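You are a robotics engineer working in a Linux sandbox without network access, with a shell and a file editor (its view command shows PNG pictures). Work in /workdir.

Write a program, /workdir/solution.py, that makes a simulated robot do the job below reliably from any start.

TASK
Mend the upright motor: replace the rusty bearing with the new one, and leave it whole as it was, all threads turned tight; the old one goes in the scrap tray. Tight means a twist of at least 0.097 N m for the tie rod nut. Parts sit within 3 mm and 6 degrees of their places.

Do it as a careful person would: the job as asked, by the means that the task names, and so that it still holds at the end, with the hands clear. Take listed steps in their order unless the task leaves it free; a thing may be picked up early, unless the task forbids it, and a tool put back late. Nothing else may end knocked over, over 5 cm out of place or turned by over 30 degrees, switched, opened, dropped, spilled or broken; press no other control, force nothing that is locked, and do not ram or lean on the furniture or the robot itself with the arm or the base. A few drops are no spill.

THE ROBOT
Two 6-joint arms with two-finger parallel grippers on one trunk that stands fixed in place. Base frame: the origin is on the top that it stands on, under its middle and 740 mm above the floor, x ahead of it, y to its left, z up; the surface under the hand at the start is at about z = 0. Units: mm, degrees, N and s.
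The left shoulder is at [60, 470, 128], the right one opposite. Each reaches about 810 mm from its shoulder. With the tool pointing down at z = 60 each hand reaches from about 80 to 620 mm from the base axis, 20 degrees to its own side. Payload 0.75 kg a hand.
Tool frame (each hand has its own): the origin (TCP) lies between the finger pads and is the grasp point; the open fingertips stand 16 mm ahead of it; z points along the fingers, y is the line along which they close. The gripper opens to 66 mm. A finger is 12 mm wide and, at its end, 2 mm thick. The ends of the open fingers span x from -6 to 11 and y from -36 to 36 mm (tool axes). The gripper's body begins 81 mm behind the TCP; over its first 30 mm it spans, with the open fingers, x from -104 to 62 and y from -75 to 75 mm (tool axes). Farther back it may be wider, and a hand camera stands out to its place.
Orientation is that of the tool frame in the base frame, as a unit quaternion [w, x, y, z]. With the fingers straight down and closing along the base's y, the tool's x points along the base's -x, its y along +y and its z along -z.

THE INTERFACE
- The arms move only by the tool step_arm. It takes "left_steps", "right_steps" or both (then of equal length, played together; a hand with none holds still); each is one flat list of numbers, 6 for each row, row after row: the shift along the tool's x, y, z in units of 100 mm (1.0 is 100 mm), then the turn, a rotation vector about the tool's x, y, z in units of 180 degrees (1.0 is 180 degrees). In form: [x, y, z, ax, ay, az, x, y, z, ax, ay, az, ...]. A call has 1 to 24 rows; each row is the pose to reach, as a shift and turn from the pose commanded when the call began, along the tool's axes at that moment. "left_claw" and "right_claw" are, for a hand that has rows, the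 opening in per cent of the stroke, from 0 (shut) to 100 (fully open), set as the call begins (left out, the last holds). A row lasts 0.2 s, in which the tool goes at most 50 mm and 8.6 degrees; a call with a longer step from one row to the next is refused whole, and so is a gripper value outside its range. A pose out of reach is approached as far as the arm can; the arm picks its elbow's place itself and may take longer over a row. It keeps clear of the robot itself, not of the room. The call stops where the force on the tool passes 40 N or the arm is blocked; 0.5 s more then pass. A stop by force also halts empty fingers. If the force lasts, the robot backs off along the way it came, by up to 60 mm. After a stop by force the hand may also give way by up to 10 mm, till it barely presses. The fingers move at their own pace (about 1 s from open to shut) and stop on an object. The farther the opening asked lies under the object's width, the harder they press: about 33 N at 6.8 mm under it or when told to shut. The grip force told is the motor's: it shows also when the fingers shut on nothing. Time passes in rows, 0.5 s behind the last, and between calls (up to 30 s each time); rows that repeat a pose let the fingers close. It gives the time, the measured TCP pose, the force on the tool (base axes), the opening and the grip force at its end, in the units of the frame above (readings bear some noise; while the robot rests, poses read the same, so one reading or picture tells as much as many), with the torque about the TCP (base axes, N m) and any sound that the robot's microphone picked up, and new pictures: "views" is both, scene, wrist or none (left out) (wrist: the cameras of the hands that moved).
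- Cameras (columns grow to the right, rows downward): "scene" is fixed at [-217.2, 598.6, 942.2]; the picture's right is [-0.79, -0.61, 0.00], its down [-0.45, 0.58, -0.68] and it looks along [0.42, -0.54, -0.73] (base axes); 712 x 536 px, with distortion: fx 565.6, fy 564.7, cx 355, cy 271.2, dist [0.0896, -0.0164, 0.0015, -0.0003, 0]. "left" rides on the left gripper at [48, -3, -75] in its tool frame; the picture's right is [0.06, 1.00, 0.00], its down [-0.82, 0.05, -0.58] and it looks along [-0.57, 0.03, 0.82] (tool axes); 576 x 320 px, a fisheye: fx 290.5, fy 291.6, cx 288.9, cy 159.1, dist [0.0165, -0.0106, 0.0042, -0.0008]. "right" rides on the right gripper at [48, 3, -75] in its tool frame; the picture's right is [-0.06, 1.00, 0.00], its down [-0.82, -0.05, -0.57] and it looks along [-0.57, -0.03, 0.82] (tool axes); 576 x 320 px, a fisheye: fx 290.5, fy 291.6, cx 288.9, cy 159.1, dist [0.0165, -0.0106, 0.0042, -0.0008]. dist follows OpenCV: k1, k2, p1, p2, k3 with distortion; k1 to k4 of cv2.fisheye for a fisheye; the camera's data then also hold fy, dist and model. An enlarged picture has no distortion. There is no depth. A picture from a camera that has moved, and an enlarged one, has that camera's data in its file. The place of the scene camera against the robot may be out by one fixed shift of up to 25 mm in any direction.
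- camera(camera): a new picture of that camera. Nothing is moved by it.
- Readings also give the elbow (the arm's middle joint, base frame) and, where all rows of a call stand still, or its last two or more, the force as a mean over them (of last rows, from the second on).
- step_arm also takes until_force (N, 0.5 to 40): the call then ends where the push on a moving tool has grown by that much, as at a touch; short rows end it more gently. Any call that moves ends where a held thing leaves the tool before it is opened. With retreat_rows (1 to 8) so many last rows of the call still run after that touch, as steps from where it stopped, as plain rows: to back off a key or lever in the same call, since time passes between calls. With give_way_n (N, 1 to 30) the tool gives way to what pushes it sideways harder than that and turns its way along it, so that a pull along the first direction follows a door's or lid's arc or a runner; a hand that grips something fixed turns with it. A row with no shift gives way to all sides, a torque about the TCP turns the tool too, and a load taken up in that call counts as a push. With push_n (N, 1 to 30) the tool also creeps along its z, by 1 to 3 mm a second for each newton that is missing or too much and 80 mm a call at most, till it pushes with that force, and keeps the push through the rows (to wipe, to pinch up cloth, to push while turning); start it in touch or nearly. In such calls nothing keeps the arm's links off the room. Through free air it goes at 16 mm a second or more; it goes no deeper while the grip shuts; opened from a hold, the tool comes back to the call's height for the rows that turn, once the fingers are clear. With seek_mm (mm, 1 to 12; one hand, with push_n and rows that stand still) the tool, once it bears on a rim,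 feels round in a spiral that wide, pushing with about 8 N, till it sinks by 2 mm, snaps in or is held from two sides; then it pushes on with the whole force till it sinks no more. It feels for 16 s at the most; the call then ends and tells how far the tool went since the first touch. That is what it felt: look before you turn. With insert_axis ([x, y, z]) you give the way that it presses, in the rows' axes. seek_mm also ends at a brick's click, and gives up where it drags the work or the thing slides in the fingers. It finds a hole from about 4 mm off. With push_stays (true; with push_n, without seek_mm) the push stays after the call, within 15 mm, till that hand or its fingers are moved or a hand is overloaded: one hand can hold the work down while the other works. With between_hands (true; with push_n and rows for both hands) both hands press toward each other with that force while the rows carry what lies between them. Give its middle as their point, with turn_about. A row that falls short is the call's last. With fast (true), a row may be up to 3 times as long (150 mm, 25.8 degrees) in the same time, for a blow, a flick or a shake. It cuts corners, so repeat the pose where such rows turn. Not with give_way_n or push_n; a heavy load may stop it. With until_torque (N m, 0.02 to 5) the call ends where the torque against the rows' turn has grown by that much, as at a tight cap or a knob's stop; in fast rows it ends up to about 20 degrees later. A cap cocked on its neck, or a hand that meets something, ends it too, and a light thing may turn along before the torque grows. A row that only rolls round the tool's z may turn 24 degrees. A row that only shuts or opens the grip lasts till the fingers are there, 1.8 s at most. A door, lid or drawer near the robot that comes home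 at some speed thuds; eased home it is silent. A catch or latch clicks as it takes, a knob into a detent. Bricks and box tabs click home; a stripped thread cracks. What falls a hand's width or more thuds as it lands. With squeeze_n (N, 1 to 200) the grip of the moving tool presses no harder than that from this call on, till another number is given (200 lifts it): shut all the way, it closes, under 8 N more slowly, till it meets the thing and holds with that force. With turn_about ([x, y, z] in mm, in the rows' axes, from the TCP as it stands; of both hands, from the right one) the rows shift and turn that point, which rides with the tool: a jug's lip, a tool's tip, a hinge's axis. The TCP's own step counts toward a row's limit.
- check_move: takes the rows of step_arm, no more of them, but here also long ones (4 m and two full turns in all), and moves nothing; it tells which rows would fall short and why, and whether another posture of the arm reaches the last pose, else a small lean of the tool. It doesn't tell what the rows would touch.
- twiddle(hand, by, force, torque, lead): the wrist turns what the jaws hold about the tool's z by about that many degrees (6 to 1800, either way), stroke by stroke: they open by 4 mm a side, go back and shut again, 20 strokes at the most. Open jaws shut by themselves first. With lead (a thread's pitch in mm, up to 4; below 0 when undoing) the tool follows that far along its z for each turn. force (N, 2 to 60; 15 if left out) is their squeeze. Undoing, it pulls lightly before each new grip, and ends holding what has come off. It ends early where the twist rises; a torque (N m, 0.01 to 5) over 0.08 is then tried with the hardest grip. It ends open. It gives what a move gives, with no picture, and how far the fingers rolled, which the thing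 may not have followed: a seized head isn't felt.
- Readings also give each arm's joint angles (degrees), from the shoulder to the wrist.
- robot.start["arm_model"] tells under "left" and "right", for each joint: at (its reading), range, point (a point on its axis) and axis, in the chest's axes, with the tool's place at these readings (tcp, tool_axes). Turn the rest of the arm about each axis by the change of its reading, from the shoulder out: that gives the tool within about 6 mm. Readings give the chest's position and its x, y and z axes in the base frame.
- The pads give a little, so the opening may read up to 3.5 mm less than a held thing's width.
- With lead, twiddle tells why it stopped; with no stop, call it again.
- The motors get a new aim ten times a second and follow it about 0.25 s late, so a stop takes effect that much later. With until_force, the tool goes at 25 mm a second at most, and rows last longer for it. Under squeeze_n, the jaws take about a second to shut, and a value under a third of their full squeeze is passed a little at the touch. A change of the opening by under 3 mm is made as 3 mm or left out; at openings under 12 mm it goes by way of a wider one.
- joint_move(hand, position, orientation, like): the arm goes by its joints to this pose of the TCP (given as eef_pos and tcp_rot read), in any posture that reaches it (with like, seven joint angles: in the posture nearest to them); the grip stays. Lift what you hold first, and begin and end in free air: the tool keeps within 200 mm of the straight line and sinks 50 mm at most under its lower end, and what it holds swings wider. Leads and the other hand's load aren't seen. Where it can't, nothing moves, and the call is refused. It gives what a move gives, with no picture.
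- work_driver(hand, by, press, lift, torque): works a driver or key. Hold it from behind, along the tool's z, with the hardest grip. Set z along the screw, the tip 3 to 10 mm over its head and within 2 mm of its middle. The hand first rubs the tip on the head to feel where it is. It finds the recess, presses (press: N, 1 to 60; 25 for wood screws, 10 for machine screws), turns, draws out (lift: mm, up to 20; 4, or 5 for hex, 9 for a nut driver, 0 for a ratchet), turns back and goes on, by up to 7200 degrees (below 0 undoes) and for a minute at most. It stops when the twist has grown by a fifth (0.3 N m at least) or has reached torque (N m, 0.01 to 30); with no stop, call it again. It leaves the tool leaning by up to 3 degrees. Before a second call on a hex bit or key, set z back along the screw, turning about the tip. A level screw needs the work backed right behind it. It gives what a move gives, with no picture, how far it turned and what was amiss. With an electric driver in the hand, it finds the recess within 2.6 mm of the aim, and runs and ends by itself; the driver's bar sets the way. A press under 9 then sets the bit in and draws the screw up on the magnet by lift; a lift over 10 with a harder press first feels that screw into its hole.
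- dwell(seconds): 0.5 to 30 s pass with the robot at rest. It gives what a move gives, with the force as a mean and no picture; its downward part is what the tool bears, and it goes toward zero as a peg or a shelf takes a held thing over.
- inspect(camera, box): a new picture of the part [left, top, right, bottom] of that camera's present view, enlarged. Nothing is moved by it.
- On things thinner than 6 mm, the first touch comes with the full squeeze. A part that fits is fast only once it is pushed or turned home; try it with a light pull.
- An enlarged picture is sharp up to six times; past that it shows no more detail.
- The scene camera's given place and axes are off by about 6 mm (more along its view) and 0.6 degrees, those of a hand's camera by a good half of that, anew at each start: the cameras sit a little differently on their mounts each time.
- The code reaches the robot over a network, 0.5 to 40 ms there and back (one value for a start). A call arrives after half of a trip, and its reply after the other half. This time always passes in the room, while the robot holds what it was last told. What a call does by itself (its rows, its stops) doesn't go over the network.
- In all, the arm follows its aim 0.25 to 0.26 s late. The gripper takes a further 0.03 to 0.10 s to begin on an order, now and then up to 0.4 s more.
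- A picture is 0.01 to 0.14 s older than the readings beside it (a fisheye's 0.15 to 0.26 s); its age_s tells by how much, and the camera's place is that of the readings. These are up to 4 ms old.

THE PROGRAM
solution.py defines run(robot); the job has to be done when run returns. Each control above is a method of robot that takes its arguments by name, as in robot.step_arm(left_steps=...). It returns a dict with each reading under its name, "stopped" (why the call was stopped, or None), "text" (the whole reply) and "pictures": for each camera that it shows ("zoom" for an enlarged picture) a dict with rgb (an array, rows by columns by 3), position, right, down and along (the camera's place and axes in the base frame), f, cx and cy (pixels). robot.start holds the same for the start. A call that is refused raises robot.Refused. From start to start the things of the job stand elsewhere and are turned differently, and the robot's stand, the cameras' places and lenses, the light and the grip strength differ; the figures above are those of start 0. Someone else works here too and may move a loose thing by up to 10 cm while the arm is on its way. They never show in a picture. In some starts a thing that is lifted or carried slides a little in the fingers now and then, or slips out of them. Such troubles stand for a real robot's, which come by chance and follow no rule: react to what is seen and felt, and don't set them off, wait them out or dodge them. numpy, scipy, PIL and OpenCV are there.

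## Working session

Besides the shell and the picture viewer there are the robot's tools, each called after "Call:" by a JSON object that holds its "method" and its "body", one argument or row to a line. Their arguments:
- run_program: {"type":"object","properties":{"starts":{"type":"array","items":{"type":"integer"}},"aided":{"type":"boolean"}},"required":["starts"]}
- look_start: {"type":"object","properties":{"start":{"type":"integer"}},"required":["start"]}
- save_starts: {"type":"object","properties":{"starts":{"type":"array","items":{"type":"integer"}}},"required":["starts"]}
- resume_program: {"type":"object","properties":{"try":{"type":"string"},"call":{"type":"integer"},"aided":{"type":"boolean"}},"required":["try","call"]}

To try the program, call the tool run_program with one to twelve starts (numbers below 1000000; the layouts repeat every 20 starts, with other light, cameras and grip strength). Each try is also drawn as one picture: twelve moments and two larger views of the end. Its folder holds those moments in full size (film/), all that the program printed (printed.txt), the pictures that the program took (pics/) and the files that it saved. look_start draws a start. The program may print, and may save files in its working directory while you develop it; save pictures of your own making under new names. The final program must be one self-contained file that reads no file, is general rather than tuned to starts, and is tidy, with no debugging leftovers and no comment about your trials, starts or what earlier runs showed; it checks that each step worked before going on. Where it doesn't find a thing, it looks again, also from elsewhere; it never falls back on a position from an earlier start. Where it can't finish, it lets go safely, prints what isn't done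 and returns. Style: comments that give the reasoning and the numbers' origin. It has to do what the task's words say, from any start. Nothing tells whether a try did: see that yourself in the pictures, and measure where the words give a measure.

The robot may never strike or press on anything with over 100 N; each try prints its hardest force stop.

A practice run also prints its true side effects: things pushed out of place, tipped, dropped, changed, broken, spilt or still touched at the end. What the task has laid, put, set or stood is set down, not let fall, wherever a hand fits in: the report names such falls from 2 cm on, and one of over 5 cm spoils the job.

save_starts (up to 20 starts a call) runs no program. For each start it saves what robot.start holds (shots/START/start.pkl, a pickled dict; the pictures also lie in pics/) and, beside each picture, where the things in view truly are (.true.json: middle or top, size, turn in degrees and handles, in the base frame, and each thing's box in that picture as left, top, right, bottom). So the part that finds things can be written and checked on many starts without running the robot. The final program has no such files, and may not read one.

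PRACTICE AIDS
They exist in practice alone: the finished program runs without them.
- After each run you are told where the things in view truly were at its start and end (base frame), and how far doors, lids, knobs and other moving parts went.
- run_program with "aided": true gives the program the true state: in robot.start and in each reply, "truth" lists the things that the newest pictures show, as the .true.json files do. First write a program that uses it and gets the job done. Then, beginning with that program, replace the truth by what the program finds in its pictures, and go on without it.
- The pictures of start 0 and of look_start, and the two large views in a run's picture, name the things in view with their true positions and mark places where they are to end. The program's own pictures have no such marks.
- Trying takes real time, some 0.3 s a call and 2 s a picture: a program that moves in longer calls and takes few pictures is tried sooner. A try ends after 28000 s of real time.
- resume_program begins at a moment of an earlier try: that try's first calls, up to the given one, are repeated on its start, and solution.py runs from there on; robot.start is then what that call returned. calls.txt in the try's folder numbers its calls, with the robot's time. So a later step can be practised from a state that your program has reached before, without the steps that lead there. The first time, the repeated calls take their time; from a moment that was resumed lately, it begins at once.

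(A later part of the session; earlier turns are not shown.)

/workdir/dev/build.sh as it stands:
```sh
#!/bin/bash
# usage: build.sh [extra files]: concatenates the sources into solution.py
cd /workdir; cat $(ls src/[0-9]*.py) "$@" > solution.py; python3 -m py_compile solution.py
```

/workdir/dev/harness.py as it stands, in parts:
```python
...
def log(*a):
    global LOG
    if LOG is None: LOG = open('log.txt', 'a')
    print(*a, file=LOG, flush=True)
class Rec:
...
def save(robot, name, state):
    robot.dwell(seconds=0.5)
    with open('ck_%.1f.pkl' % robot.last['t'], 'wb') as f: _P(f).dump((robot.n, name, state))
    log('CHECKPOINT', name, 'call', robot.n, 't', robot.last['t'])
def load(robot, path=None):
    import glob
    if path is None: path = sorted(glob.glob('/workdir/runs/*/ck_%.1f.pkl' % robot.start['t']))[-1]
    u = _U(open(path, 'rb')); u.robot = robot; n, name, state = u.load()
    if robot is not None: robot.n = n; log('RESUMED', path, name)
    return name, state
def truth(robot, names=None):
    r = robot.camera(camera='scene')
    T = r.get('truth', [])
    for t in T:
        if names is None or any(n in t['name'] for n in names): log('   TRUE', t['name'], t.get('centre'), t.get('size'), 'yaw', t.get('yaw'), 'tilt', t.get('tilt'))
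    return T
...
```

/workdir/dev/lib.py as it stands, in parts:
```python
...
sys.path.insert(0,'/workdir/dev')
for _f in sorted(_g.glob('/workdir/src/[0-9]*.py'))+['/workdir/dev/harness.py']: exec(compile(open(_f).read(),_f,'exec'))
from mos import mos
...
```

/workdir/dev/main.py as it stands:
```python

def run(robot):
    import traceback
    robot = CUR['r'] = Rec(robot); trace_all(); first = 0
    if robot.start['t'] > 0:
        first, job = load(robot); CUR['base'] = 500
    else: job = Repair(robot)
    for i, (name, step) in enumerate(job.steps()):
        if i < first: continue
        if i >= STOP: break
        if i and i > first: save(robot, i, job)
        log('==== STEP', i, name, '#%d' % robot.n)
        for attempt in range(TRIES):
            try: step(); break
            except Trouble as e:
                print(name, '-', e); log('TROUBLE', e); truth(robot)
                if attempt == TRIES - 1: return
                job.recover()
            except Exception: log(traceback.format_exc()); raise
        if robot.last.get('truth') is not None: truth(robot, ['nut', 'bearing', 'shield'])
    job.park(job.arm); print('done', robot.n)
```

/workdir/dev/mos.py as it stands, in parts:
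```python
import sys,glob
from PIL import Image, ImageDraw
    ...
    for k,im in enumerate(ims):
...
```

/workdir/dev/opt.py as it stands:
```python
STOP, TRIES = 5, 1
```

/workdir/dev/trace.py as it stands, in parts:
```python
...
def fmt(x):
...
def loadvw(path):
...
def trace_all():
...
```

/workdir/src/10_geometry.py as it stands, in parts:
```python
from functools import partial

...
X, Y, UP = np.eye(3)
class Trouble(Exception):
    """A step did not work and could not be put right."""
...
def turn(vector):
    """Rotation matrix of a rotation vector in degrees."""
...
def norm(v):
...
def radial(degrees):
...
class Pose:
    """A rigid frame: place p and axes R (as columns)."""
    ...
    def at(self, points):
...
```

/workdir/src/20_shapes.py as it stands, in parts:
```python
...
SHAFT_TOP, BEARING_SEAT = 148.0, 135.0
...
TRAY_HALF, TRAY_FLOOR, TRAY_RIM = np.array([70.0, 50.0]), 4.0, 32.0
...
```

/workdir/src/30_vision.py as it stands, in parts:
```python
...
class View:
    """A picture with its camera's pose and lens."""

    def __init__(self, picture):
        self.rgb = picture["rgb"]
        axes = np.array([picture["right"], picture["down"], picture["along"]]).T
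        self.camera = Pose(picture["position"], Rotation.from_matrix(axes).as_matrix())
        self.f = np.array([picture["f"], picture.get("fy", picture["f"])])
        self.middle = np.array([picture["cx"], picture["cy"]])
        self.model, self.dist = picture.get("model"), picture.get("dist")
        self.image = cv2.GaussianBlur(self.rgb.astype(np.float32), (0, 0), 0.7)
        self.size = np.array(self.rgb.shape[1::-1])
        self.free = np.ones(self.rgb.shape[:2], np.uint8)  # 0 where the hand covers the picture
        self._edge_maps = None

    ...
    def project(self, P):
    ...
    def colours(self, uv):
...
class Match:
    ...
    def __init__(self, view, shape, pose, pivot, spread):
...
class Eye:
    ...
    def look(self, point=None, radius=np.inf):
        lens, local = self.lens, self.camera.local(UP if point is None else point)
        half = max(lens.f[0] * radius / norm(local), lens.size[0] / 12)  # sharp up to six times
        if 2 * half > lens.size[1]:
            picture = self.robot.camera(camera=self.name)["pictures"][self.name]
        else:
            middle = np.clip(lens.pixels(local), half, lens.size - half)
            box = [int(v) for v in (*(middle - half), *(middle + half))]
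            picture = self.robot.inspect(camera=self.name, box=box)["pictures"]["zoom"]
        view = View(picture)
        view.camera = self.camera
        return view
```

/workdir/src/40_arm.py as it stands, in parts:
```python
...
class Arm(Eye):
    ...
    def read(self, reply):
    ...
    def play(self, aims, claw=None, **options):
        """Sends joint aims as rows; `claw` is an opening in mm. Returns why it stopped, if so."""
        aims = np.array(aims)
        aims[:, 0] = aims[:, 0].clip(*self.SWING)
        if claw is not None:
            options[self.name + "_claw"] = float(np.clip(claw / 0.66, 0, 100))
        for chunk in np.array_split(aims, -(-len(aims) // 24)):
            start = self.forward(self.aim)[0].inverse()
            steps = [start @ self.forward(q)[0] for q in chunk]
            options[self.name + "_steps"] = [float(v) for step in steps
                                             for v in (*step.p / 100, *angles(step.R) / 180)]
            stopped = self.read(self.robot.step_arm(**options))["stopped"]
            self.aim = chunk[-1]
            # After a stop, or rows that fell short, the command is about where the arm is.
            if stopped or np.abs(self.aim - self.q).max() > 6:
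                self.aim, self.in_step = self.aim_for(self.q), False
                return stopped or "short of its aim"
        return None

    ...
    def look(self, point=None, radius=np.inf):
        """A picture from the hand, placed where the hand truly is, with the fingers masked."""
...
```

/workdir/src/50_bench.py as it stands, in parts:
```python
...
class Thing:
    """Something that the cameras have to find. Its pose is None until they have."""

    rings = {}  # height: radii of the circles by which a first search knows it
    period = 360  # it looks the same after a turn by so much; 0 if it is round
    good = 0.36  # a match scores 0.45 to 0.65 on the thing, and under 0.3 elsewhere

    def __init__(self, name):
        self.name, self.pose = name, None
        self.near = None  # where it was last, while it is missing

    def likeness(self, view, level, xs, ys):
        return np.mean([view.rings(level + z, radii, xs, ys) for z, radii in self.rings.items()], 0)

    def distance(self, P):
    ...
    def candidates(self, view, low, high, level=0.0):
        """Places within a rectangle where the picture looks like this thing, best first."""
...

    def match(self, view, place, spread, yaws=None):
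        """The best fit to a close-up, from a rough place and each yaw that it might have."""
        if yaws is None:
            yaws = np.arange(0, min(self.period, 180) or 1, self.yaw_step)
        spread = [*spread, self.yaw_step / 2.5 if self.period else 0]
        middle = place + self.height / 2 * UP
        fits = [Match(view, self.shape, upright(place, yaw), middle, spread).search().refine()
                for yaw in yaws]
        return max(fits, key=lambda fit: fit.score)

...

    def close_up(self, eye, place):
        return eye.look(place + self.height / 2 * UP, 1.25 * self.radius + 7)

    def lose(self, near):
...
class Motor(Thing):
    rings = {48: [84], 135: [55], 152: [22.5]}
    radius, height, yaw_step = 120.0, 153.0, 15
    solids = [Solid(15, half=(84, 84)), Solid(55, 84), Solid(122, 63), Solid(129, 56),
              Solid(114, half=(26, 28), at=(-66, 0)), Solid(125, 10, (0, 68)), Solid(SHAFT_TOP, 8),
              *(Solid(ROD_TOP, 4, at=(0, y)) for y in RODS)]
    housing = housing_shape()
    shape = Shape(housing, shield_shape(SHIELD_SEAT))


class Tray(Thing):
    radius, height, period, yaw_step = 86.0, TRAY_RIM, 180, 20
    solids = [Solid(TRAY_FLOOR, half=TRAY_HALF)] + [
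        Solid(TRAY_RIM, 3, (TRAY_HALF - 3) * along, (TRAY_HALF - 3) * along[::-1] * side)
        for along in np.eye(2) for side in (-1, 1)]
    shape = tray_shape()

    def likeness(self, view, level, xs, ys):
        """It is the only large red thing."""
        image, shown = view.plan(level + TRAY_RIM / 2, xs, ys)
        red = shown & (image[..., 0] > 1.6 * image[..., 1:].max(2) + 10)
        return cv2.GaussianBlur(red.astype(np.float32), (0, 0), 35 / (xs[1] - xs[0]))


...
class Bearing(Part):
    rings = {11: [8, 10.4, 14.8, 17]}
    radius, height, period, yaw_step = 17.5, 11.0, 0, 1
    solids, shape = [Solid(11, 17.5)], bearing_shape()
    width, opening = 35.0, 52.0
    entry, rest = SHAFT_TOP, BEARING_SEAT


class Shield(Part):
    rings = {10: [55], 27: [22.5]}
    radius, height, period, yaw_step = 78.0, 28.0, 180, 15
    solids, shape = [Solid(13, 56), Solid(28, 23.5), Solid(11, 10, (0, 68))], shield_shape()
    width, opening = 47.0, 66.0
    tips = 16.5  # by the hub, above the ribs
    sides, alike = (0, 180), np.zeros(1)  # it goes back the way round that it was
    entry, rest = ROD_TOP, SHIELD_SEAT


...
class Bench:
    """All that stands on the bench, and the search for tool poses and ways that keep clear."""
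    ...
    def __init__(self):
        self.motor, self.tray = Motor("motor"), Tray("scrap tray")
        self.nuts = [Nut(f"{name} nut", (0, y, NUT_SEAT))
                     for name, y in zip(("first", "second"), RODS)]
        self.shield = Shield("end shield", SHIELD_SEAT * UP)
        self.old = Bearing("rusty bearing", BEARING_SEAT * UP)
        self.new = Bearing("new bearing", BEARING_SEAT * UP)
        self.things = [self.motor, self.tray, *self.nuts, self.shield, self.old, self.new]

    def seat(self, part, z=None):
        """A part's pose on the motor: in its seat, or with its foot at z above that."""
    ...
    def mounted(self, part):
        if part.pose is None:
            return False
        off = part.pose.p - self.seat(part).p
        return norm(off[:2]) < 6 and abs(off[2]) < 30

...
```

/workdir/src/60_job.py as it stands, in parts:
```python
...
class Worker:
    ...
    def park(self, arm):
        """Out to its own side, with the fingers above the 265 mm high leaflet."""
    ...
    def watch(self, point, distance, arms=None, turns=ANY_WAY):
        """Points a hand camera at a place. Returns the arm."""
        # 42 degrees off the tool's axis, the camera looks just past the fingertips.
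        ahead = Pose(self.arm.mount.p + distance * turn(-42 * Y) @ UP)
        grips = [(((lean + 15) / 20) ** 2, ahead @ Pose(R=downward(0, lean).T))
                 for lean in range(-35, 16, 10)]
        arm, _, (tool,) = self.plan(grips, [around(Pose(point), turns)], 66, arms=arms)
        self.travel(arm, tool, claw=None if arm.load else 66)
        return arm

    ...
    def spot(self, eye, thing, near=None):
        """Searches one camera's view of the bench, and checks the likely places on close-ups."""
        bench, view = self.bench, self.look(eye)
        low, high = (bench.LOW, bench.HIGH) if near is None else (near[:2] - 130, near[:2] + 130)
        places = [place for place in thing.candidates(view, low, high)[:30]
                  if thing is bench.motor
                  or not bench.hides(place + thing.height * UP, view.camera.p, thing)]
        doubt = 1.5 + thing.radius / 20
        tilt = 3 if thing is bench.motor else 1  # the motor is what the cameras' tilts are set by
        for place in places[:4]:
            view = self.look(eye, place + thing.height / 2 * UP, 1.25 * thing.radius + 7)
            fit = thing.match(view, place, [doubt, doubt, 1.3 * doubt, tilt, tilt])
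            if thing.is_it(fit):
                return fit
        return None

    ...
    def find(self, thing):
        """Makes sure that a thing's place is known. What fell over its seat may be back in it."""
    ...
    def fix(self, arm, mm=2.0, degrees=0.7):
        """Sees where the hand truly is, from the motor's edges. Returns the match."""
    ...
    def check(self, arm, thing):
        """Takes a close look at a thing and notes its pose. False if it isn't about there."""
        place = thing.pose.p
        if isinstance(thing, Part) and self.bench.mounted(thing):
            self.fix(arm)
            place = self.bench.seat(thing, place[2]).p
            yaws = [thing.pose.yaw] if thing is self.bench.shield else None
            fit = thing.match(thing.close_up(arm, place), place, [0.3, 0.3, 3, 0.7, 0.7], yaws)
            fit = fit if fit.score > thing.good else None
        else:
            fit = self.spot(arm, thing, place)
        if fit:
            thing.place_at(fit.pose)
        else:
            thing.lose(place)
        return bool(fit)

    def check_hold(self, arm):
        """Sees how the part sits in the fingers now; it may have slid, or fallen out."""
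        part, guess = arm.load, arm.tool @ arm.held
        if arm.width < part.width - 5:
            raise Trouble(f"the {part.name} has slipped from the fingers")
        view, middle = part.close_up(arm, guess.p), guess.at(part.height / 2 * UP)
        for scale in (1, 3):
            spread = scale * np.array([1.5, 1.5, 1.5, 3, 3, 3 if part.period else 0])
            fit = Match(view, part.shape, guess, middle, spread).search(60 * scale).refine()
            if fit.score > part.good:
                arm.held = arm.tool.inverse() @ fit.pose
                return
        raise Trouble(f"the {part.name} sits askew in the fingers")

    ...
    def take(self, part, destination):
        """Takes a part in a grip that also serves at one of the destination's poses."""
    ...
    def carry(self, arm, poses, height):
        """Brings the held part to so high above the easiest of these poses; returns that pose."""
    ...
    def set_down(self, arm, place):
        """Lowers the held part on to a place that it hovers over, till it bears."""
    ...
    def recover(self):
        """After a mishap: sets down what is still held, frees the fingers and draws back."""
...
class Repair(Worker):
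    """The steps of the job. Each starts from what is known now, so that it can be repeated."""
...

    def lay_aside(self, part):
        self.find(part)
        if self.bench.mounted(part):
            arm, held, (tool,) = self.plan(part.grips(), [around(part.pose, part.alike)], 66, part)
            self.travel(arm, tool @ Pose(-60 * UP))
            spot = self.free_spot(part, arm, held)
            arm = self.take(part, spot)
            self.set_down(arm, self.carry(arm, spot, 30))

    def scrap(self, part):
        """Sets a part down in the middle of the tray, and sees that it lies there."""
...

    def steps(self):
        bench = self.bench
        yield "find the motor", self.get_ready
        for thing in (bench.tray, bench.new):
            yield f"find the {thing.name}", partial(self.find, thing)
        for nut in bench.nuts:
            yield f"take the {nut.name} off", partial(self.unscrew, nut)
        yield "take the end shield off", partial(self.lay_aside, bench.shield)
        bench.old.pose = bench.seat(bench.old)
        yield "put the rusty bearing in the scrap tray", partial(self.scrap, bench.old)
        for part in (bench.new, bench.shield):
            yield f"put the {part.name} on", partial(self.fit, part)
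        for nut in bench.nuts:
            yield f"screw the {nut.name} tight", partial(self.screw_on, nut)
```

```bash
cd /workdir; python3 - <<'E'
p='src/30_vision.py'; s=open(p).read()
s=s.replace('''    def __init__(self, picture):
        self.rgb = picture["rgb"]
''','''    def __init__(self, picture, scale=1.0):
        self.rgb = cv2.resize(picture["rgb"], None, fx=scale, fy=scale,
                              interpolation=cv2.INTER_AREA)
''')
s=s.replace('''        self.f = np.array([picture["f"], picture.get("fy", picture["f"])])
        self.middle = np.array([picture["cx"], picture["cy"]])
''','''        self.f = scale * np.array([picture["f"], picture.get("fy", picture["f"])])
        self.middle = scale * (np.array([picture["cx"], picture["cy"]]) + 0.5) - 0.5
''')
s=s.replace('''        view = View(picture)
        view.camera''','''        # Past 8 px a millimetre, edges only get softer and the shapes' small errors larger.
        view = View(picture, min(1.0, 8 * norm(local) / picture["f"]))
        view.camera''')
open(p,'w').write(s)
E
echo "STOP, TRIES = 99, 1" > dev/opt.py; dev/build.sh dev/harness.py dev/trace.py dev/opt.py dev/main.py
```

```text
(no output)
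```

Call:
{"method": "run_program", "body": {
  "starts": [0],
  "aided": true
}}

```text
start 0: the program ran to its end; ended at 450 s after 328 calls; force stops 0; side effects: rb worn is still touched; picture: runs/029_start0/film.png
truly, at the start (base frame, mm): ribbed end shield middle [200.0, 100.0, 139.0], turned -90.0 degrees; new bearing middle [27.0, -95.0, 6.0], turned -101.0 degrees; tie rod nut middle [200.0, 168.0, 142.0], turned -90.0 degrees; tie rod nut middle [200.0, 32.0, 142.0], turned -90.0 degrees; scrap tray top [213.0, -157.0, 4.0], turned -52.0 degrees; scrap tray middle [213.0, -157.0, 16.0], turned -52.0 degrees; leaflet middle [567.0, 304.0, 133.0], turned -88.0 degrees
truly, at the end (base frame, mm): ribbed end shield middle [273.0, 402.0, 14.0], turned -120.0 degrees; new bearing middle [27.0, -95.0, 6.0], turned -101.0 degrees; tie rod nut middle [213.0, 301.0, 6.0], turned 16.0 degrees; tie rod nut middle [132.0, 261.0, 6.0], turned -60.0 degrees; rusty bearing middle [189.0, -175.0, 78.0], turned 15.0 degrees; scrap tray top [213.0, -157.0, 4.0], turned -52.0 degrees; scrap tray middle [213.0, -157.0, 16.0], turned -52.0 degrees; leaflet middle [567.0, 304.0, 133.0], turned -88.0 degrees
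put the rusty bearing in the scrap tray - the rusty bearing is not in the tray
```

```bash
cd /workdir; sed -n '/STEP 5/,$p' runs/029_start0/log.txt | cut -c1-300; grep CHECKPOINT runs/029_start0/log.txt
```

```text
==== STEP 5 take the end shield off #262
> find(end shield)  #262
travel(left, <[200.3  99.1 217.5] y179.7 t0.0>) -> None q[69.5  7.3 83.  -1.  90.1 68.2] lag[-0.37 -0.08 -1.47  0.09  0.05  0.44] F[-3.  7. -5.] w25.9 tip[198.3 101.1 201.1] (2c 0.0s)
> free_spot(end shield, left, <[ 3.   0.  32.5] y180.0 t0.0>)  #264
  travel(left, <[187.3 481.9 200.4] y135.0 t15.0>) -> None q[  8.3 -36.6 128.1  -9.9 100.3 -38.3] lag[ 0.18 -0.32  0.4  -0.03 -0.35  0.68] F[ 4. -2.  2.] w65.9 tip[186.2 484.4 187.4] (1c 0.0s)
 bare([270. 400.   0.], 103.00) -> True v066 (3c 0.1s)
< free_spot -> [<[270. 400.   0.] y0.0 t0.0>..24]  (3c 0.2s)
> take(end shield, [<[270. 400.   0.] y0.0 t0.0>..24])  #267
 > find(end shield)  #267
 travel(left, <[200.3  99.1 202.5] y179.7 t0.0>) -> None q[69.6  7.4 86.2 -1.1 86.4 68.3] lag[ 0.15 -0.07 -1.76  0.07  0.43  0.45] F[-3.  8. -4.] w65.9 tip[198.4  99.7 184.2] (1c 0.0s)
  fix(left) -> fit(0.57/289 <[196.6  99.1  -0.2] y-0.2 t0.2> d[ 0.5 -0.2  0.   0.   0.2  0.1]) v067 trim[-0.18  0.29  0.13 -0.25 -0.19 -0.04] (2c 0.4s)
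  match(., [197.3  99.2 125. ], [0.30..5], [-0.27]) -> fit(0.57/253 <[197.2  99.2 125. ] y-0.3 t0.1> d[-0.   0.1  0.   0.   0.1 -0. ]) end shield v068 (0c 0.2s)
 check(left, end shield) -> True <[197.2  99.2 125. ] y-0.3 t0.0> (3c 0.5s)
 fix(left) -> fit(0.59/209 <[197.8  99.2   0.1] y-0.4 t0.3> d[-0.6  0.  -0.1  0.  -0.3 -0.1]) v069 trim[ 0.06  0.27 -0.02 -0.24  0.08  0.06] (2c 0.4s)
 settle(<[200.2  99.2 157.5] y179.7 t0.0>) -> True gap[-0.7  -0.39  0.17 -0.23 -0.08  0.03] (3c 0.0s)
 > lift(left, end shield)  #278
  shift([ 0.  0. 40.]) -> None q[69.4  8.2 87.2 -1.2 86.  68.6] lag[ 0.24 -1.57 -1.51  0.04  0.35 -0.11] F[-0.  1. -7.] w46.7 tip[199.7 102.3 173.2] foot<[195.7 102.3 156.6] y-0.1 t1.4> (1c 0.0s)
  check_hold(left) -> None v070 0.60 held [ 3.81 -0.23 32.56] [ 0.1 -0.3  0.3] d[ 0.2 -0.   0.5 -0.2 -0.4 -0.2] q[69.4  8.2 87.2 -1.2 85.9 68.5] lag[ 0.26 -1.55 -1.46  0.01  0.36 -0.05] F[0] w46.7 tip[199.8 102.1 173.6] foot<[195.9 102.2 157.1] y-0.3 t1.1> (2c 0.2s)
< take -> left  (14c 1.2s)
> carry(left, [<[270. 400.   0.] y0.0 t0.0>..24], 30)  #281
 travel(left, <[273.5 398.2  62.5] y150.3 t0.3>) -> None q[ 18.5 -14.6 139.7  -1.1  55.4 -11.6] lag[ 0.12  0.04 -0.4  -0.04  0.05  0.09] F[0. 1. 1.] w46.7 tip[272.2 399.1  44.9] foot<[268.6 400.9  28.4] y-29.7 t0.3> (1c 0.1s)
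< carry -> <[270. 400.   0.] y-30.0 t0.0>  (1c 0.1s)
> set_down(left, <[270. 400.   0.] y-30.0 t0.0>)  #282
 check_hold(left) -> None v071 0.60 held [ 3.82 -0.22 32.57] [ 0.1 -0.2  0.3] d[-0.4  0.1 -0.7  0.1  0.1 -0.1] q[ 18.6 -14.5 139.8  -1.2  55.3 -11.6] lag[ 0.08 -0.02 -0.51  0.01  0.16  0.11] F[0] w46.7 tip[271.7 399.2  44.2] foot<[268.2 401.   27.7] y-29.7 t0.5> (2c 0.2s)
 shift([-0.  -0.  -8.2]) -> None q[ 18.6 -10.  142.3  -1.1  47.8 -11.9] lag[ 0.4   0.22  0.04 -0.14 -0.47 -0.  ] F[-3.  1. 15.] w46.7 tip[274.2 398.   16. ] foot<[270.7 399.7  -0.5] y-30.1 t0.1> (1c 0.0s)
 > release(left)  #286
   TRUE ribbed end shield [273.0, 402.0, 14.0] [156.0, 112.0, 28.0] yaw -120.0 tilt 0
   TRUE new bearing [27.0, -95.0, 6.0] [35.0, 35.0, 11.0] yaw -101.0 tilt 0
   TRUE tie rod nut [213.0, 301.0, 6.0] [15.0, 13.0, 11.0] yaw 16.0 tilt 0
   TRUE tie rod nut [132.0, 261.0, 6.0] [15.0, 13.0, 11.0] yaw -60.0 tilt 0
   TRUE rusty bearing [200.0, 100.0, 141.0] [35.0, 35.0, 11.0] yaw -90.0 tilt 0
CHECKPOINT 6 call 291 t 406.7
==== STEP 6 put the rusty bearing in the scrap tray #291
> find(scrap tray)  #291
> find(rusty bearing)  #291
> find(scrap tray)  #291
> take(rusty bearing, [<[ 208.1 -156.8    4. ] y0.0 t0.0>..24])  #291
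 > find(rusty bearing)  #291
  travel(left, <[285.  437.1 310. ] y180.0 t0.0>) -> None q[  8.4 -22.1  96.3  -0.9 106.1   7.6] lag[-0.3  -0.14 -0.91  0.03 -0.06  0.37] F[-5. -0. -6.] w65.6 tip[285.6 436.4 294.1] (1c 0.0s)
 travel(right, <[206.5  83.  197.2] y119.7 t16.0>) -> None q[ 70.1  41.5  33.7  13.8  92.6 136.9] lag[ 0.46 -0.59 -0.07 -0.07 -0.27 -0.07] F[1. 2. 2.] w51.8 tip[207.2  85.9 181.3] (2c 0.1s)
  fix(right) -> fit(0.59/535 <[196.6  99.1  -0.2] y-0.2 t0.1> d[-0.5  0.3 -0.3 -0.1  0.   0. ]) v072 trim[ 0.31 -0.15  0.07  0.05 -0.1  -0.05] (2c 0.3s)
  match(., [197.3  99.2 135. ], [0.30..5], None) -> fit(0.56/116 <[197.7  99.  135.7] y0.0 t0.6> d[ 0.4 -0.1  0.7 -0.5  0.2  0. ]) rusty bearing v073 (0c 0.2s)
 check(right, rusty bearing) -> True <[197.7  99.  135.7] y-0.3 t0.0> (3c 0.5s)
 fix(right) -> fit(0.59/468 <[197.6  99.    0.1] y-0.3 t0.0> d[ 0.4 -0.   0.1 -0.  -0.   0. ]) v074 trim[-0.04 -0.06 -0.01  0.06 -0.08 -0.05] (2c 0.3s)
 settle(<[200.8  93.6 154.7] y119.7 t16.0>) -> True gap[-0.37 -0.01 -0.41 -0.09  0.12  0.08] (4c 0.0s)
 > lift(right, rusty bearing)  #304
   CALL 305 step_arm {} -> heard: pop
  shift([ 0.   0.  27.3]) -> None q[ 71.4  43.9  29.9  13.4  92.8 138.6] lag[ 0.12 -1.54  0.87  0.29 -1.04  0.06] F[ -5. -16.  -6.] w33.6 tip[199.2  98.  178.1] foot<[198.2 100.4 174.3] y-0.4 t1.0> (1c 0.0s)
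  check_hold(right) -> None v075 0.41 held [ 1.11  0.12 21.15] [  8.6 -15.7 -59.8] d[-0.1  0.  -0.6 -0.9 -0.9 -0. ] q[ 71.4  43.9  29.9  13.4  92.8 138.6] lag[ 0.12 -1.54  0.89  0.29 -1.02  0.05] F[0] w33.6 tip[199.2  98.1 178.3] foot<[198.1 100.4 173.7] y-0.4 t1.3> (2c 0.2s)
< take -> right  (16c 1.4s)
> find(scrap tray)  #307
> carry(right, [<[ 208.1 -156.8    4. ] y0.0 t0.0>..24], 70)  #307
 travel(right, <[ 213.3 -151.7   93.9] y-135.4 t17.1>) -> None q[61.4 14.3 98.5  6.2 82.1 20.1] lag[-0.27 -0.19  0.06 -0.1  -0.26 -0.44] F[-0.  1.  2.] w33.6 tip[ 207.3 -153.9   81.3] foot<[ 205.4 -155.6   76.7] y105.0 t0.1> (1c 0.0s)
< carry -> <[ 208.1 -156.8    4. ] y105.0 t0.0>  (1c 0.1s)
 > spot(right, scrap tray, [ 208.1 -156.8    0.3])  #308
  candidates(., [  78.1 -286.8], [338.1 -26.8]) -> [[ 201.7 -196.9    0. ]] [ 202. -197.] v076 (0c 0.0s)
  match(., [ 201.7 -196.9    0. ], [5.80..5]) -> fit(0.57/48 <[ 185.4 -175.3   -0.1] y127.0 t0.3> d[-16.3  21.5  -0.1   0.1   0.3   7. ]) scrap tray v077 (0c 0.3s)
 < spot -> fit(0.57/48 <[ 185.4 -175.3   -0.1] y127.0 t0.3> d[-16.3  21.5  -0.1   0.1   0.3   7. ])  (3c 0.4s)
check(right, scrap tray) -> True <[ 185.4 -175.3   -0.1] y-53.0 t0.0> (3c 0.4s)
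> find(scrap tray)  #311
> carry(right, [<[ 185.4 -175.3    4. ] y0.0 t0.0>..24], 70)  #311
 travel(right, <[ 190.6 -170.2   93.9] y-135.4 t17.1>) -> None q[ 62.2  10.5 105.6   6.3  79.4  20.8] lag[ 0.29 -0.81 -0.31  0.13  0.09  0.26] F[ 3.  5. -0.] w33.6 tip[ 189.1 -176.1   74.2] foot<[ 187.2 -177.9   69.6] y105.0 t0.6> (1c 0.0s)
< carry -> <[ 185.4 -175.3    4. ] y105.0 t0.0>  (1c 0.0s)
 > spot(right, scrap tray, [ 185.4 -175.3   -0.1])  #312
  candidates(., [  55.4 -305.3], [315.4 -45.3]) -> [[ 235.3 -133.9    0. ]] [ 235. -134.] v078 (0c 0.0s)
  match(., [ 235.3 -133.9    0. ], [5.80..5]) -> fit(0.34/34 <[ 216.4 -139.5  -29.7] y127.3 t0.2> d[-18.8  -5.7 -29.7   0.    0.1 -12.7]) scrap tray v079 (0c 0.3s)
check(right, scrap tray) -> False None (3c 0.3s)
> find(scrap tray)  #315
 > search(scrap tray)  #315
  travel(right, <[ 159.  -292.   207.5] y-105.0 t15.0>) -> None q[ 62.5 -20.3 115.4  -1.6  97.5  -7.5] lag[ 0.48 -0.71 -0.02 -0.15 -0.26 -0.58] F[3. 4. 2.] w33.6 tip[ 157.5 -296.9  194.8] foot<[ 156.8 -299.1  190.1] y134.7 t2.5> (1c 0.0s)
  > spot(right, scrap tray)  #316
   candidates(., [-50, -520], [520, 520]) -> [[ 208.5 -143.4    0. ]] [ 209. -143.] v080 (0c 0.0s)
   match(., [ 208.5 -143.4    0. ], [5.80..5]) -> fit(0.58/118 <[ 206.3 -157.8   -1.4] y127.6 t0.8> d[ -2.  -14.5  -1.4   0.4   0.7   7.6]) scrap tray v081 (0c 0.5s)
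  < spot -> fit(0.58/118 <[ 206.3 -157.8   -1.4] y127.6 t0.8> d[ -2.  -14.5  -1.4   0.4   0.7   7.6])  (3c 0.6s)
 < search -> [right, fit(0.58/118 <[ 206.3 -157.8   -1.4] y127.6 t0.8> d[ -2.  -14.5  -1.4   0.4   0.7   7.6])]  (4c 0.6s)
> carry(right, [<[ 206.3 -157.8    4. ] y0.0 t0.0>..24], 70)  #319
 travel(right, <[ 211.5 -152.7   93.9] y-135.4 t17.1>) -> None q[61.5 14.  99.2  6.  81.6 19.8] lag[-0.2  -0.08 -0.19  0.04 -0.13 -0.31] F[-0.  1.  3.] w33.6 tip[ 206.2 -155.4   79.8] foot<[ 204.3 -157.2   75.2] y105.4 t0.2> (1c 0.0s)
< carry -> <[ 206.3 -157.8    4. ] y105.0 t0.0>  (1c 0.1s)
 > spot(right, scrap tray, [ 206.3 -157.8   -1.4])  #320
  candidates(., [  76.3 -287.8], [336.3 -27.8]) -> [[ 200.  -197.9    0. ]] [ 200. -198.] v082 (0c 0.0s)
  match(., [ 200.  -197.9    0. ], [5.80..5]) -> fit(0.54/45 <[ 183.9 -176.6    0.1] y127.1 t0.4> d[-16.1  21.2   0.1   0.3   0.1 -12.9]) scrap tray v083 (0c 0.4s)
 < spot -> fit(0.54/45 <[ 183.9 -176.6    0.1] y127.1 t0.4> d[-16.1  21.2   0.1   0.3   0.1 -12.9])  (3c 0.4s)
check(right, scrap tray) -> True <[ 183.9 -176.6    0.1] y-52.9 t0.0> (3c 0.4s)
> find(scrap tray)  #323
> carry(right, [<[ 183.9 -176.6    4. ] y0.0 t0.0>..24], 70)  #323
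 travel(right, <[ 189.  -171.4   93.9] y-135.4 t17.1>) -> None q[ 62.8   9.8 106.    6.6  79.2  21. ] lag[ 0.15 -1.35 -0.36  0.05  0.15  0.41] F[ 4.  7. -2.] w33.6 tip[ 184.7 -174.7   76.8] foot<[ 182.8 -176.5   72.2] y105.2 t0.1> (1c 0.0s)
< carry -> <[ 183.9 -176.6    4. ] y105.0 t0.0>  (1c 0.0s)
 > spot(right, scrap tray, [ 183.9 -176.6    0.1])  #324
  candidates(., [  53.9 -306.6], [313.9 -46.6]) -> [[ 233.7 -129.5    0. ]] [ 234. -130.] v084 (0c 0.0s)
  match(., [ 233.7 -129.5    0. ], [5.80..5]) -> fit(0.39/33 <[ 214.  -137.9  -27.7] y127.5 t0.3> d[-19.6  -8.4 -27.7  -0.    0.3 -12.5]) scrap tray v085 (0c 0.3s)
 < spot -> fit(0.39/33 <[ 214.  -137.9  -27.7] y127.5 t0.3> d[-19.6  -8.4 -27.7  -0.    0.3 -12.5])  (3c 0.3s)
check(right, scrap tray) -> True <[ 214.  -137.9  -27.7] y-52.5 t0.0> (3c 0.3s)
TROUBLE the rusty bearing is not in the tray
   TRUE ribbed end shield [273.0, 402.0, 14.0] [156.0, 112.0, 28.0] yaw -120.0 tilt 0
   TRUE new bearing [27.0, -95.0, 6.0] [35.0, 35.0, 11.0] yaw -101.0 tilt 0
   TRUE tie rod nut [213.0, 301.0, 6.0] [15.0, 13.0, 11.0] yaw 16.0 tilt 0
   TRUE tie rod nut [132.0, 261.0, 6.0] [15.0, 13.0, 11.0] yaw -60.0 tilt 0
   TRUE rusty bearing [189.0, -175.0, 78.0] [35.0, 35.0, 11.0] yaw 15.0 tilt 2
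   TRUE scrap tray None [128.0, 88.0] yaw -52.0 tilt None
   TRUE scrap tray [213.0, -157.0, 16.0] [140.0, 100.0, 32.0] yaw -52.0 tilt 0
   TRUE leaflet [567.0, 304.0, 133.0] [420.0, 193.0, 265.0] yaw -88.0 tilt 0
CHECKPOINT 1 call 48 t 74.6
CHECKPOINT 2 call 52 t 76.2
CHECKPOINT 3 call 69 t 88.7
CHECKPOINT 4 call 164 t 226.7
CHECKPOINT 5 call 262 t 364.1
CHECKPOINT 6 call 291 t 406.7
```

```bash
cd /workdir; R=runs/029_start0; python3 dev/mos.py 3 1 $R/v07[2-9]*.jpg $R/v081*.jpg
```

```text
(no output)
```

View /workdir/pics/a.png

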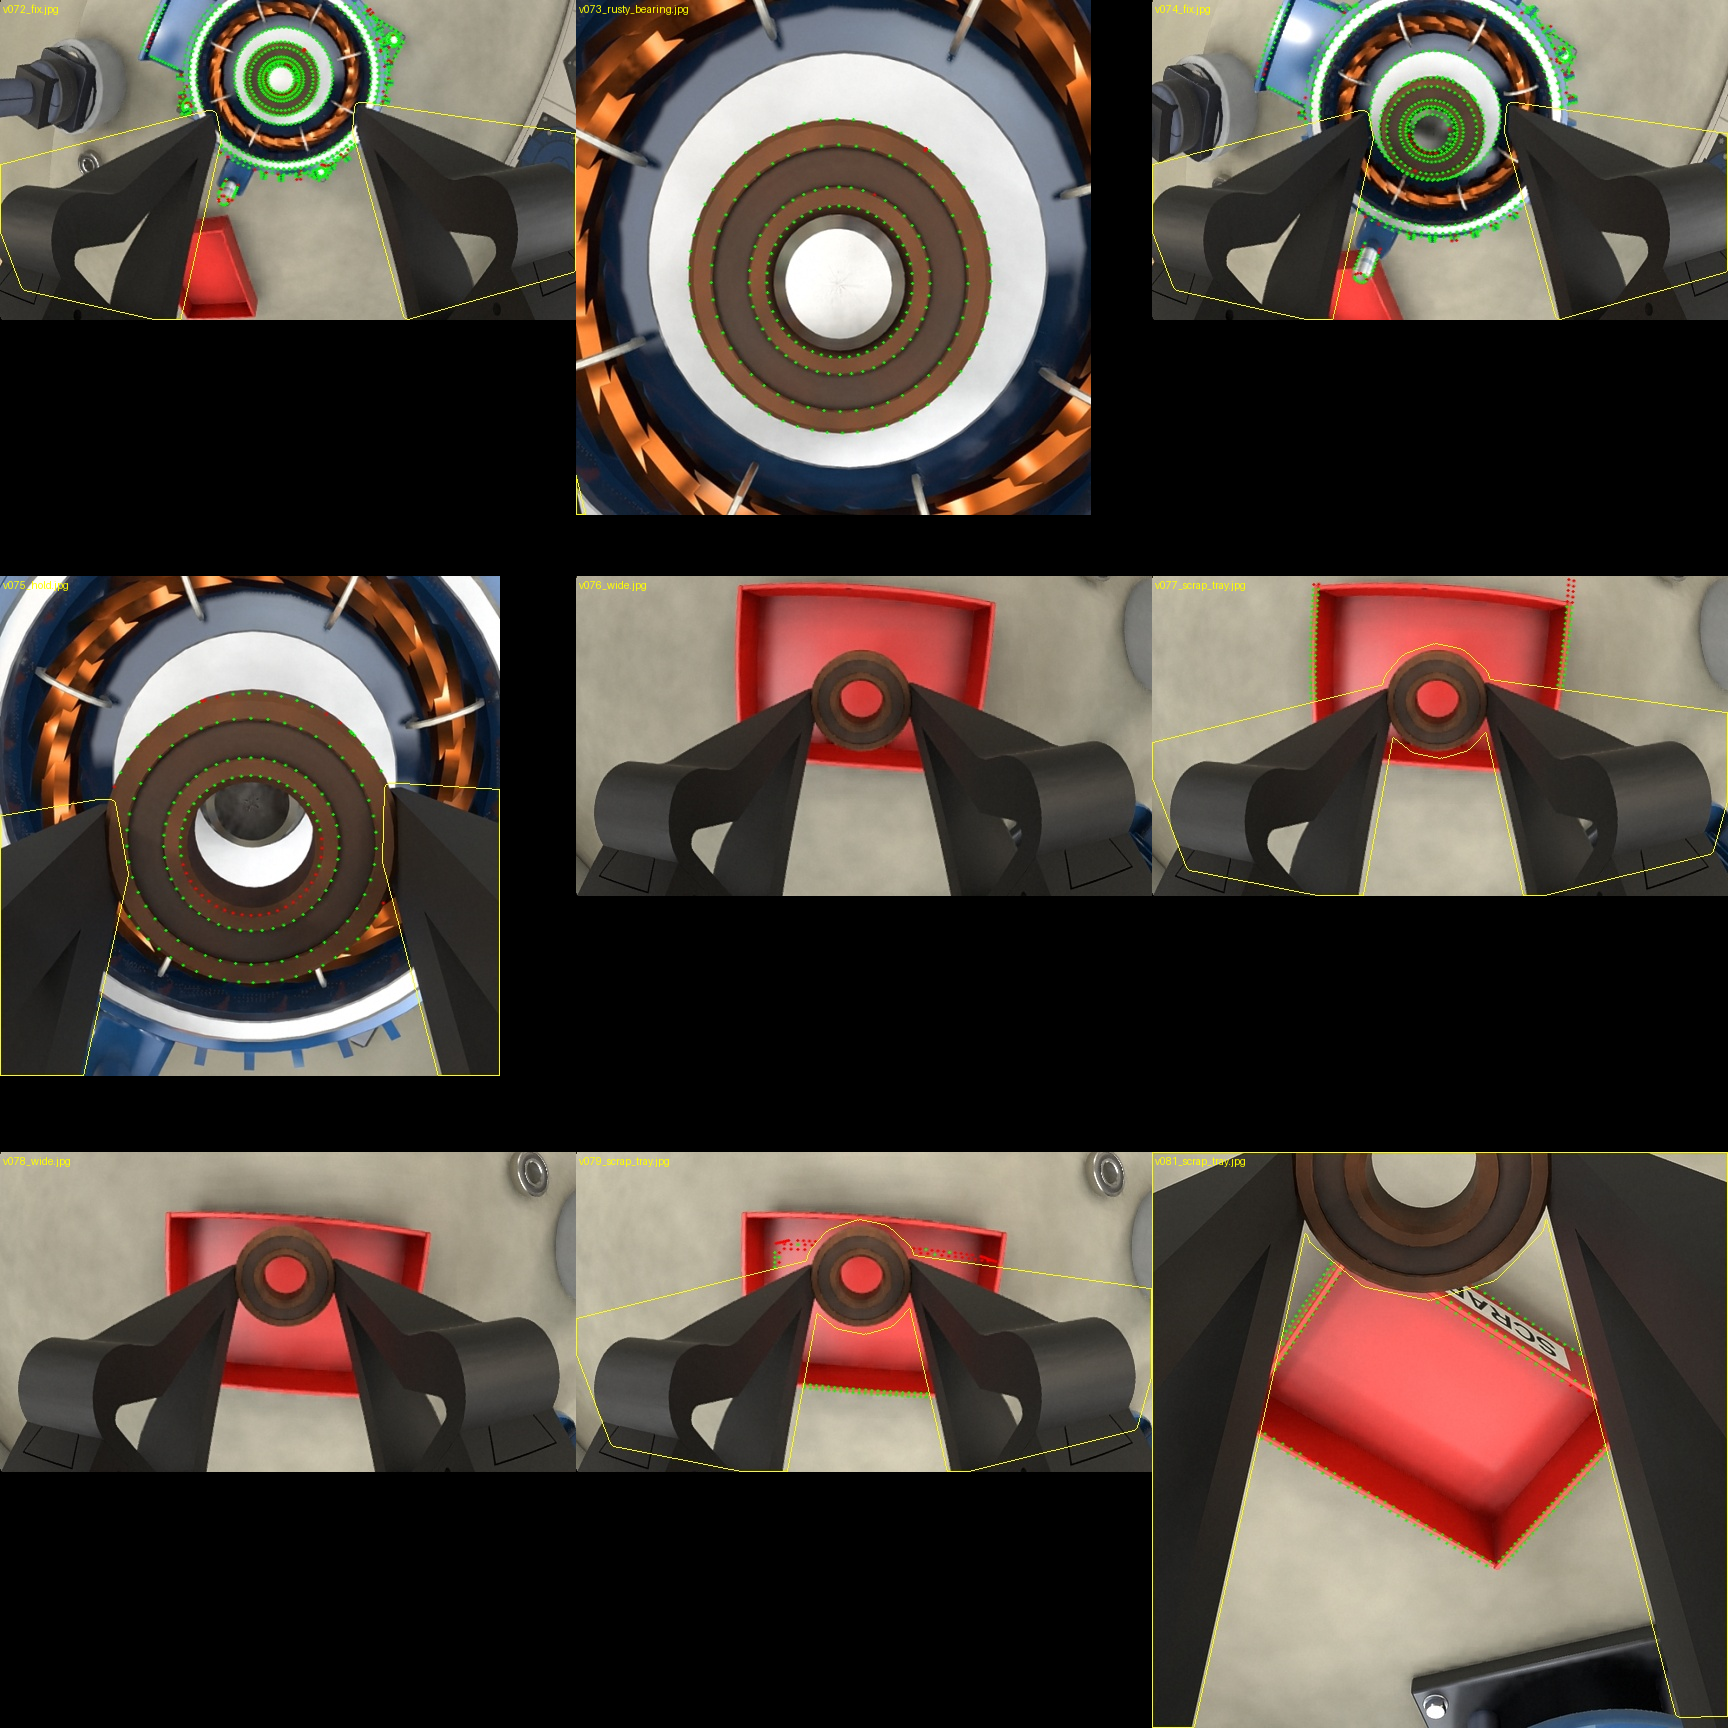

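```bash
cd /workdir; python3 - <<'E'
p='src/50_bench.py'; s=open(p).read()
s=s.replace('''    good = 0.36  # a match scores 0.45 to 0.65 on the thing, and under 0.3 elsewhere
''','''    good = 0.34  # a match scores 0.4 to 0.65 on the thing, and under 0.3 elsewhere
    doubt = (2, 2, 2, 1, 1)  # in the place that a first search gives: mm, then degrees of tilt
''')
s=s.replace('''    radius, height, yaw_step = 120.0, 153.0, 15
''','''    radius, height, yaw_step = 120.0, 153.0, 15
    doubt = (7.5, 7.5, 10, 3, 3)  # no camera has been set right yet when it is searched for
''')
s=s.replace('''    radius, height, period, yaw_step = 86.0, TRAY_RIM, 180, 20
''','''    radius, height, period, yaw_step = 86.0, TRAY_RIM, 180, 20
    doubt = (16, 16, 2, 1, 1)  # the red patch is off its middle where a part of it is hidden
''')
s=s.replace('''    width, opening = 35.0, 52.0
    entry, rest = SHAFT_TOP, BEARING_SEAT
''','''    width, opening = 35.0, 52.0
    entry, rest = SHAFT_TOP, BEARING_SEAT

    def __init__(self, name, rusty):
        super().__init__(name, BEARING_SEAT * UP)
        self.rusty = rusty

    def is_it(self, fit):
        """Rust shows 1.3 to 1.6 times as much red as green, steel about as much of each."""
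        face = np.multiply.outer((9.4, 12.6, 16), radial(np.arange(0, 360, 15))) + self.height * UP
        red, green, _ = np.median(fit.view.colours(fit.view.project(fit.pose.at(face))), (0, 1))
        return super().is_it(fit) and (red > 1.2 * green) == self.rusty
''')
s=s.replace('''    radius, height, period, yaw_step = 78.0, 28.0, 180, 15
''','''    radius, height, period, yaw_step = 78.0, 28.0, 180, 15
    doubt = (5, 5, 2, 1, 1)
''')
s=s.replace('''        self.old = Bearing("rusty bearing", BEARING_SEAT * UP)
        self.new = Bearing("new bearing", BEARING_SEAT * UP)
''','''        self.old, self.new = Bearing("rusty bearing", True), Bearing("new bearing", False)
''')
s=s.replace('''    def match(self, view, place, spread, yaws=None):
        """The best fit to a close-up, from a rough place and each yaw that it might have."""
        if yaws is None:
            yaws = np.arange(0, min(self.period, 180) or 1, self.yaw_step)
        spread = [*spread, self.yaw_step / 2.5 if self.period else 0]
''','''    def match(self, view, place, doubt, yaw=None):
        """The best fit to a close-up, from a rough place and each yaw that it might have."""
        yaws = np.arange(0, min(self.period, 180) or 1, self.yaw_step) if yaw is None else [yaw]
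        spread = [*doubt, self.yaw_step / 2.5 if self.period else 0]
''')
s=s.replace('''    def close_up(self, eye, place):
        return eye.look(place + self.height / 2 * UP, 1.25 * self.radius + 7)
''','''    def bounds(self, place):
        """The middle and radius of a close-up of it."""
        return place + self.height / 2 * UP, 1.25 * self.radius + 7
''')
open(p,'w').write(s)

p='src/60_job.py'; s=open(p).read()
s=s.replace('''        # 42 degrees off the tool's axis, the camera looks just past the fingertips.
        ahead = Pose(self.arm.mount.p + distance * turn(-42 * Y) @ UP)
''','''        # The fingertips show 26 degrees off the tool's axis. The camera sees well between open
        # fingers; past a held part it has to look on the other side.
        ahead = Pose(self.arm.mount.p + distance * turn((-14 if self.arm.load else -42) * Y) @ UP)
''')
s=s.replace('''        doubt = 1.5 + thing.radius / 20
        tilt = 3 if thing is bench.motor else 1  # the motor is what the cameras' tilts are set by
        for place in places[:4]:
            view = self.look(eye, place + thing.height / 2 * UP, 1.25 * thing.radius + 7)
            fit = thing.match(view, place, [doubt, doubt, 1.3 * doubt, tilt, tilt])
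''','''        for place in places[:4]:
            fit = thing.match(self.look(eye, *thing.bounds(place)), place, thing.doubt)
''')
s=s.replace('''        place = thing.pose.p
        if isinstance(thing, Part) and self.bench.mounted(thing):
            self.fix(arm)
            place = self.bench.seat(thing, place[2]).p
            yaws = [thing.pose.yaw] if thing is self.bench.shield else None
            fit = thing.match(thing.close_up(arm, place), place, [0.3, 0.3, 3, 0.7, 0.7], yaws)
            fit = fit if fit.score > thing.good else None
        else:
            fit = self.spot(arm, thing, place)
''','''        place, doubt = thing.pose.p, (3, 3, 2, 1, 1)
        mounted = self.bench.mounted(thing)
        if mounted:  # then only its height is open, and the slanting view tells that well
            self.fix(arm)
            place, doubt = self.bench.seat(thing, place[2]).p, (0.3, 0.3, 3, 0.7, 0.7)
        yaw = thing.pose.yaw if thing.period == 180 else None
        fit = thing.match(self.look(arm, *thing.bounds(place)), place, doubt, yaw)
        if not thing.is_it(fit):
            fit = None if mounted else self.spot(arm, thing, place)
''')
s=s.replace('''        view, middle = part.close_up(arm, guess.p), guess.at(part.height / 2 * UP)
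''','''        view, middle = arm.look(*part.bounds(guess.p)), guess.at(part.height / 2 * UP)
''')
s=s.replace('''    def lay_aside(self, part):
        self.find(part)
''','''    def uncover(self):
        """Lays the end shield on the bench."""
        part = self.bench.shield
        self.find(part)
''')
s=s.replace('''            arm = self.take(part, spot)
            self.set_down(arm, self.carry(arm, spot, 30))
''','''            arm = self.take(part, spot)
            self.set_down(arm, self.carry(arm, spot, 30))
        self.bench.old.pose = self.bench.seat(self.bench.old)
''')
i=s.index('    def steps(self):')
s=s[:i]+'''    # -- the whole

    def steps(self):
        bench = self.bench
        return [("find the motor", self.get_ready),
                *((f"find the {x.name}", partial(self.find, x)) for x in (bench.tray, bench.new)),
                *((f"take the {nut.name} off", partial(self.unscrew, nut)) for nut in bench.nuts),
                ("take the end shield off", self.uncover),
                ("put the rusty bearing in the scrap tray", partial(self.scrap, bench.old)),
                *((f"put the {x.name} on", partial(self.fit, x)) for x in (bench.new, bench.shield)),
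                *((f"screw the {x.name} tight", partial(self.screw_on, x)) for x in bench.nuts)]

    def attempt(self, name, step):
        """Does a step, and after a mishap tidies up and does it again. Returns if it worked."""
        for _ in range(5):
            try:
                step()
                return True
            except Trouble as trouble:
                print(f"While trying to {name}: {trouble}.")
            with suppress(Trouble):
                self.recover()
        return False


def run(robot):
    job = Repair(robot)
    steps = job.steps()
    while steps and job.attempt(*steps[0]):
        steps.pop(0)
    if not job.attempt("take the hand away", partial(job.park, job.arm)):
        steps.append(("take the hand away", None))
    print("Not done: " + "; ".join(name for name, _ in steps) if steps else "The motor is mended.")
'''
open(p,'w').write(s)
p='src/50_bench.py'; s=open(p).read()
s=s.replace('''        if part.pose is None:
            return False
''','''        if part.pose is None or not isinstance(part, Part):
            return False
''')
open(p,'w').write(s)
p='src/10_geometry.py'; s=open(p).read()
s=s.replace('from functools import partial','from contextlib import suppress\nfrom functools import partial')
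open(p,'w').write(s)
p='src/40_arm.py'; s=open(p).read()
s=s.replace('''            stopped = self.read(self.robot.step_arm(**options))["stopped"]
''','''            try:
                stopped = self.read(self.robot.step_arm(**options))["stopped"]
            except self.robot.Refused as refusal:
                raise Trouble(f"a move was refused: {refusal}") from refusal
''')
open(p,'w').write(s)
E
cat > dev/main.py <<'E'

def run(robot):
    import traceback
    robot = CUR['r'] = Rec(robot); trace_all(); first = 0; T0 = time.time()
    if robot.start['t'] > 0:
        first, job = load(robot); CUR['base'] = 500
    else: job = Repair(robot)
    for i, (name, step) in enumerate(job.steps()):
        if i < first: continue
        if i and i > first: save(robot, i, job)
        if i >= STOP: break
        log('==== STEP', i, name, '#%d' % robot.n, 'wall %.0f' % (time.time() - T0), time.strftime('%H:%M:%S'))
        for attempt in range(TRIES):
            try: step(); break
            except Trouble as e:
                print(name, '-', e); log('TROUBLE', e); truth(robot)
                if attempt == TRIES - 1: return
                with suppress(Trouble): job.recover()
            except Exception: log(traceback.format_exc()); raise
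        if robot.last.get('truth') is not None and i > 2: truth(robot, ['nut', 'bearing', 'shield'])
    job.park(job.arm); print('done', robot.n); log('END wall %.0f' % (time.time() - T0))
E
python3 - <<'E'
p='/workdir/dev/harness.py'; s=open(p).read()
s=s.replace("""    with open('ck_%.1f.pkl' % robot.last['t'], 'wb')""","""    with open('ck_%.1f_%.0f.pkl' % (robot.last['t'], robot.last['left_eef_pos'][0]), 'wb')""")
s=s.replace("""'/workdir/runs/*/ck_%.1f.pkl' % robot.start['t']""","""'/workdir/runs/*/ck_%.1f_%.0f.pkl' % (robot.start['t'], robot.start['left_eef_pos'][0])""")
open(p,'w').write(s)
E
cat > /tmp/t.py <<'E'
exec(open('/workdir/dev/lib.py').read()); exec(open('/workdir/dev/trace.py').read())
b=Bench()
for f,th in (('v073_rusty_bearing',b.old),('v075_hold',b.old),('v027_new_bearing',b.new)):
    v,p=loadvw('runs/029_start0/'+f+'.vw')
    face = np.multiply.outer((9.4, 12.6, 16), radial(np.arange(0, 360, 15))) + 11 * UP
    print(f,np.median(v.colours(v.project(p.at(face))), (0, 1)))
for f in ('v077','v079','v083','v085'):
    v,p=loadvw('runs/029_start0/'+f+'_scrap_tray.vw')
    print(fmt(b.tray.match(v,np.array([208,-157,0.]),(3,3,2,1,1),127)))
    for c in b.tray.candidates(v,(50,-300),(350,0)): print('  ',c,fmt(b.tray.match(v,c,b.tray.doubt)))
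E
python3 /tmp/t.py
```

```text
v073_rusty_bearing [124.88  81.63  58.88]
v075_hold [84.78 60.07 44.05]
v027_new_bearing [250.97 250.68 250.08]
fit(0.64/99 <[ 207.  -158.8   -0. ] y127.3 t0.2> d[-1.  -1.9 -0.   0.1 -0.1  0.3])
   [ 201.75 -196.02    0.  ] fit(0.64/100 <[ 207.  -158.8   -0. ] y127.3 t0.2> d[  5.2  37.2  -0.    0.3  -0.  -12.7])
fit(0.56/69 <[ 206.7 -159.    -0. ] y127.3 t0.1> d[-1.3 -2.  -0.  -0.1  0.   0.3])
   [ 235.47 -134.2     0.  ] fit(0.57/69 <[ 206.7 -159.    -0. ] y127.2 t0.2> d[-28.7 -24.7  -0.   -0.1   0.    7.2])
fit(0.63/96 <[ 207.  -158.9    0.1] y127.3 t0.2> d[-1.  -2.   0.1  0.2  0.1  0.3])
   [ 201.75 -198.83    0.  ] fit(0.63/97 <[ 206.9 -159.     0.1] y127.3 t0.5> d[ 5.3 39.8  0.1 -0.1 -0.2 27.3])
fit(0.57/67 <[ 206.8 -158.9    0. ] y127.3 t0.1> d[-1.2 -1.9  0.  -0.  -0.1  0.3])
   [ 232.66 -131.39    0.  ] fit(0.38/46 <[ 216.9 -172.1   -0.1] y127.4 t0.1> d[-15.8 -40.7  -0.1   0.3   0.    7.3])
```

```bash
cd /workdir; echo "STOP, TRIES = 99, 3" > dev/opt.py; dev/build.sh dev/harness.py dev/trace.py dev/opt.py dev/main.py
```

```text
(no output)
```

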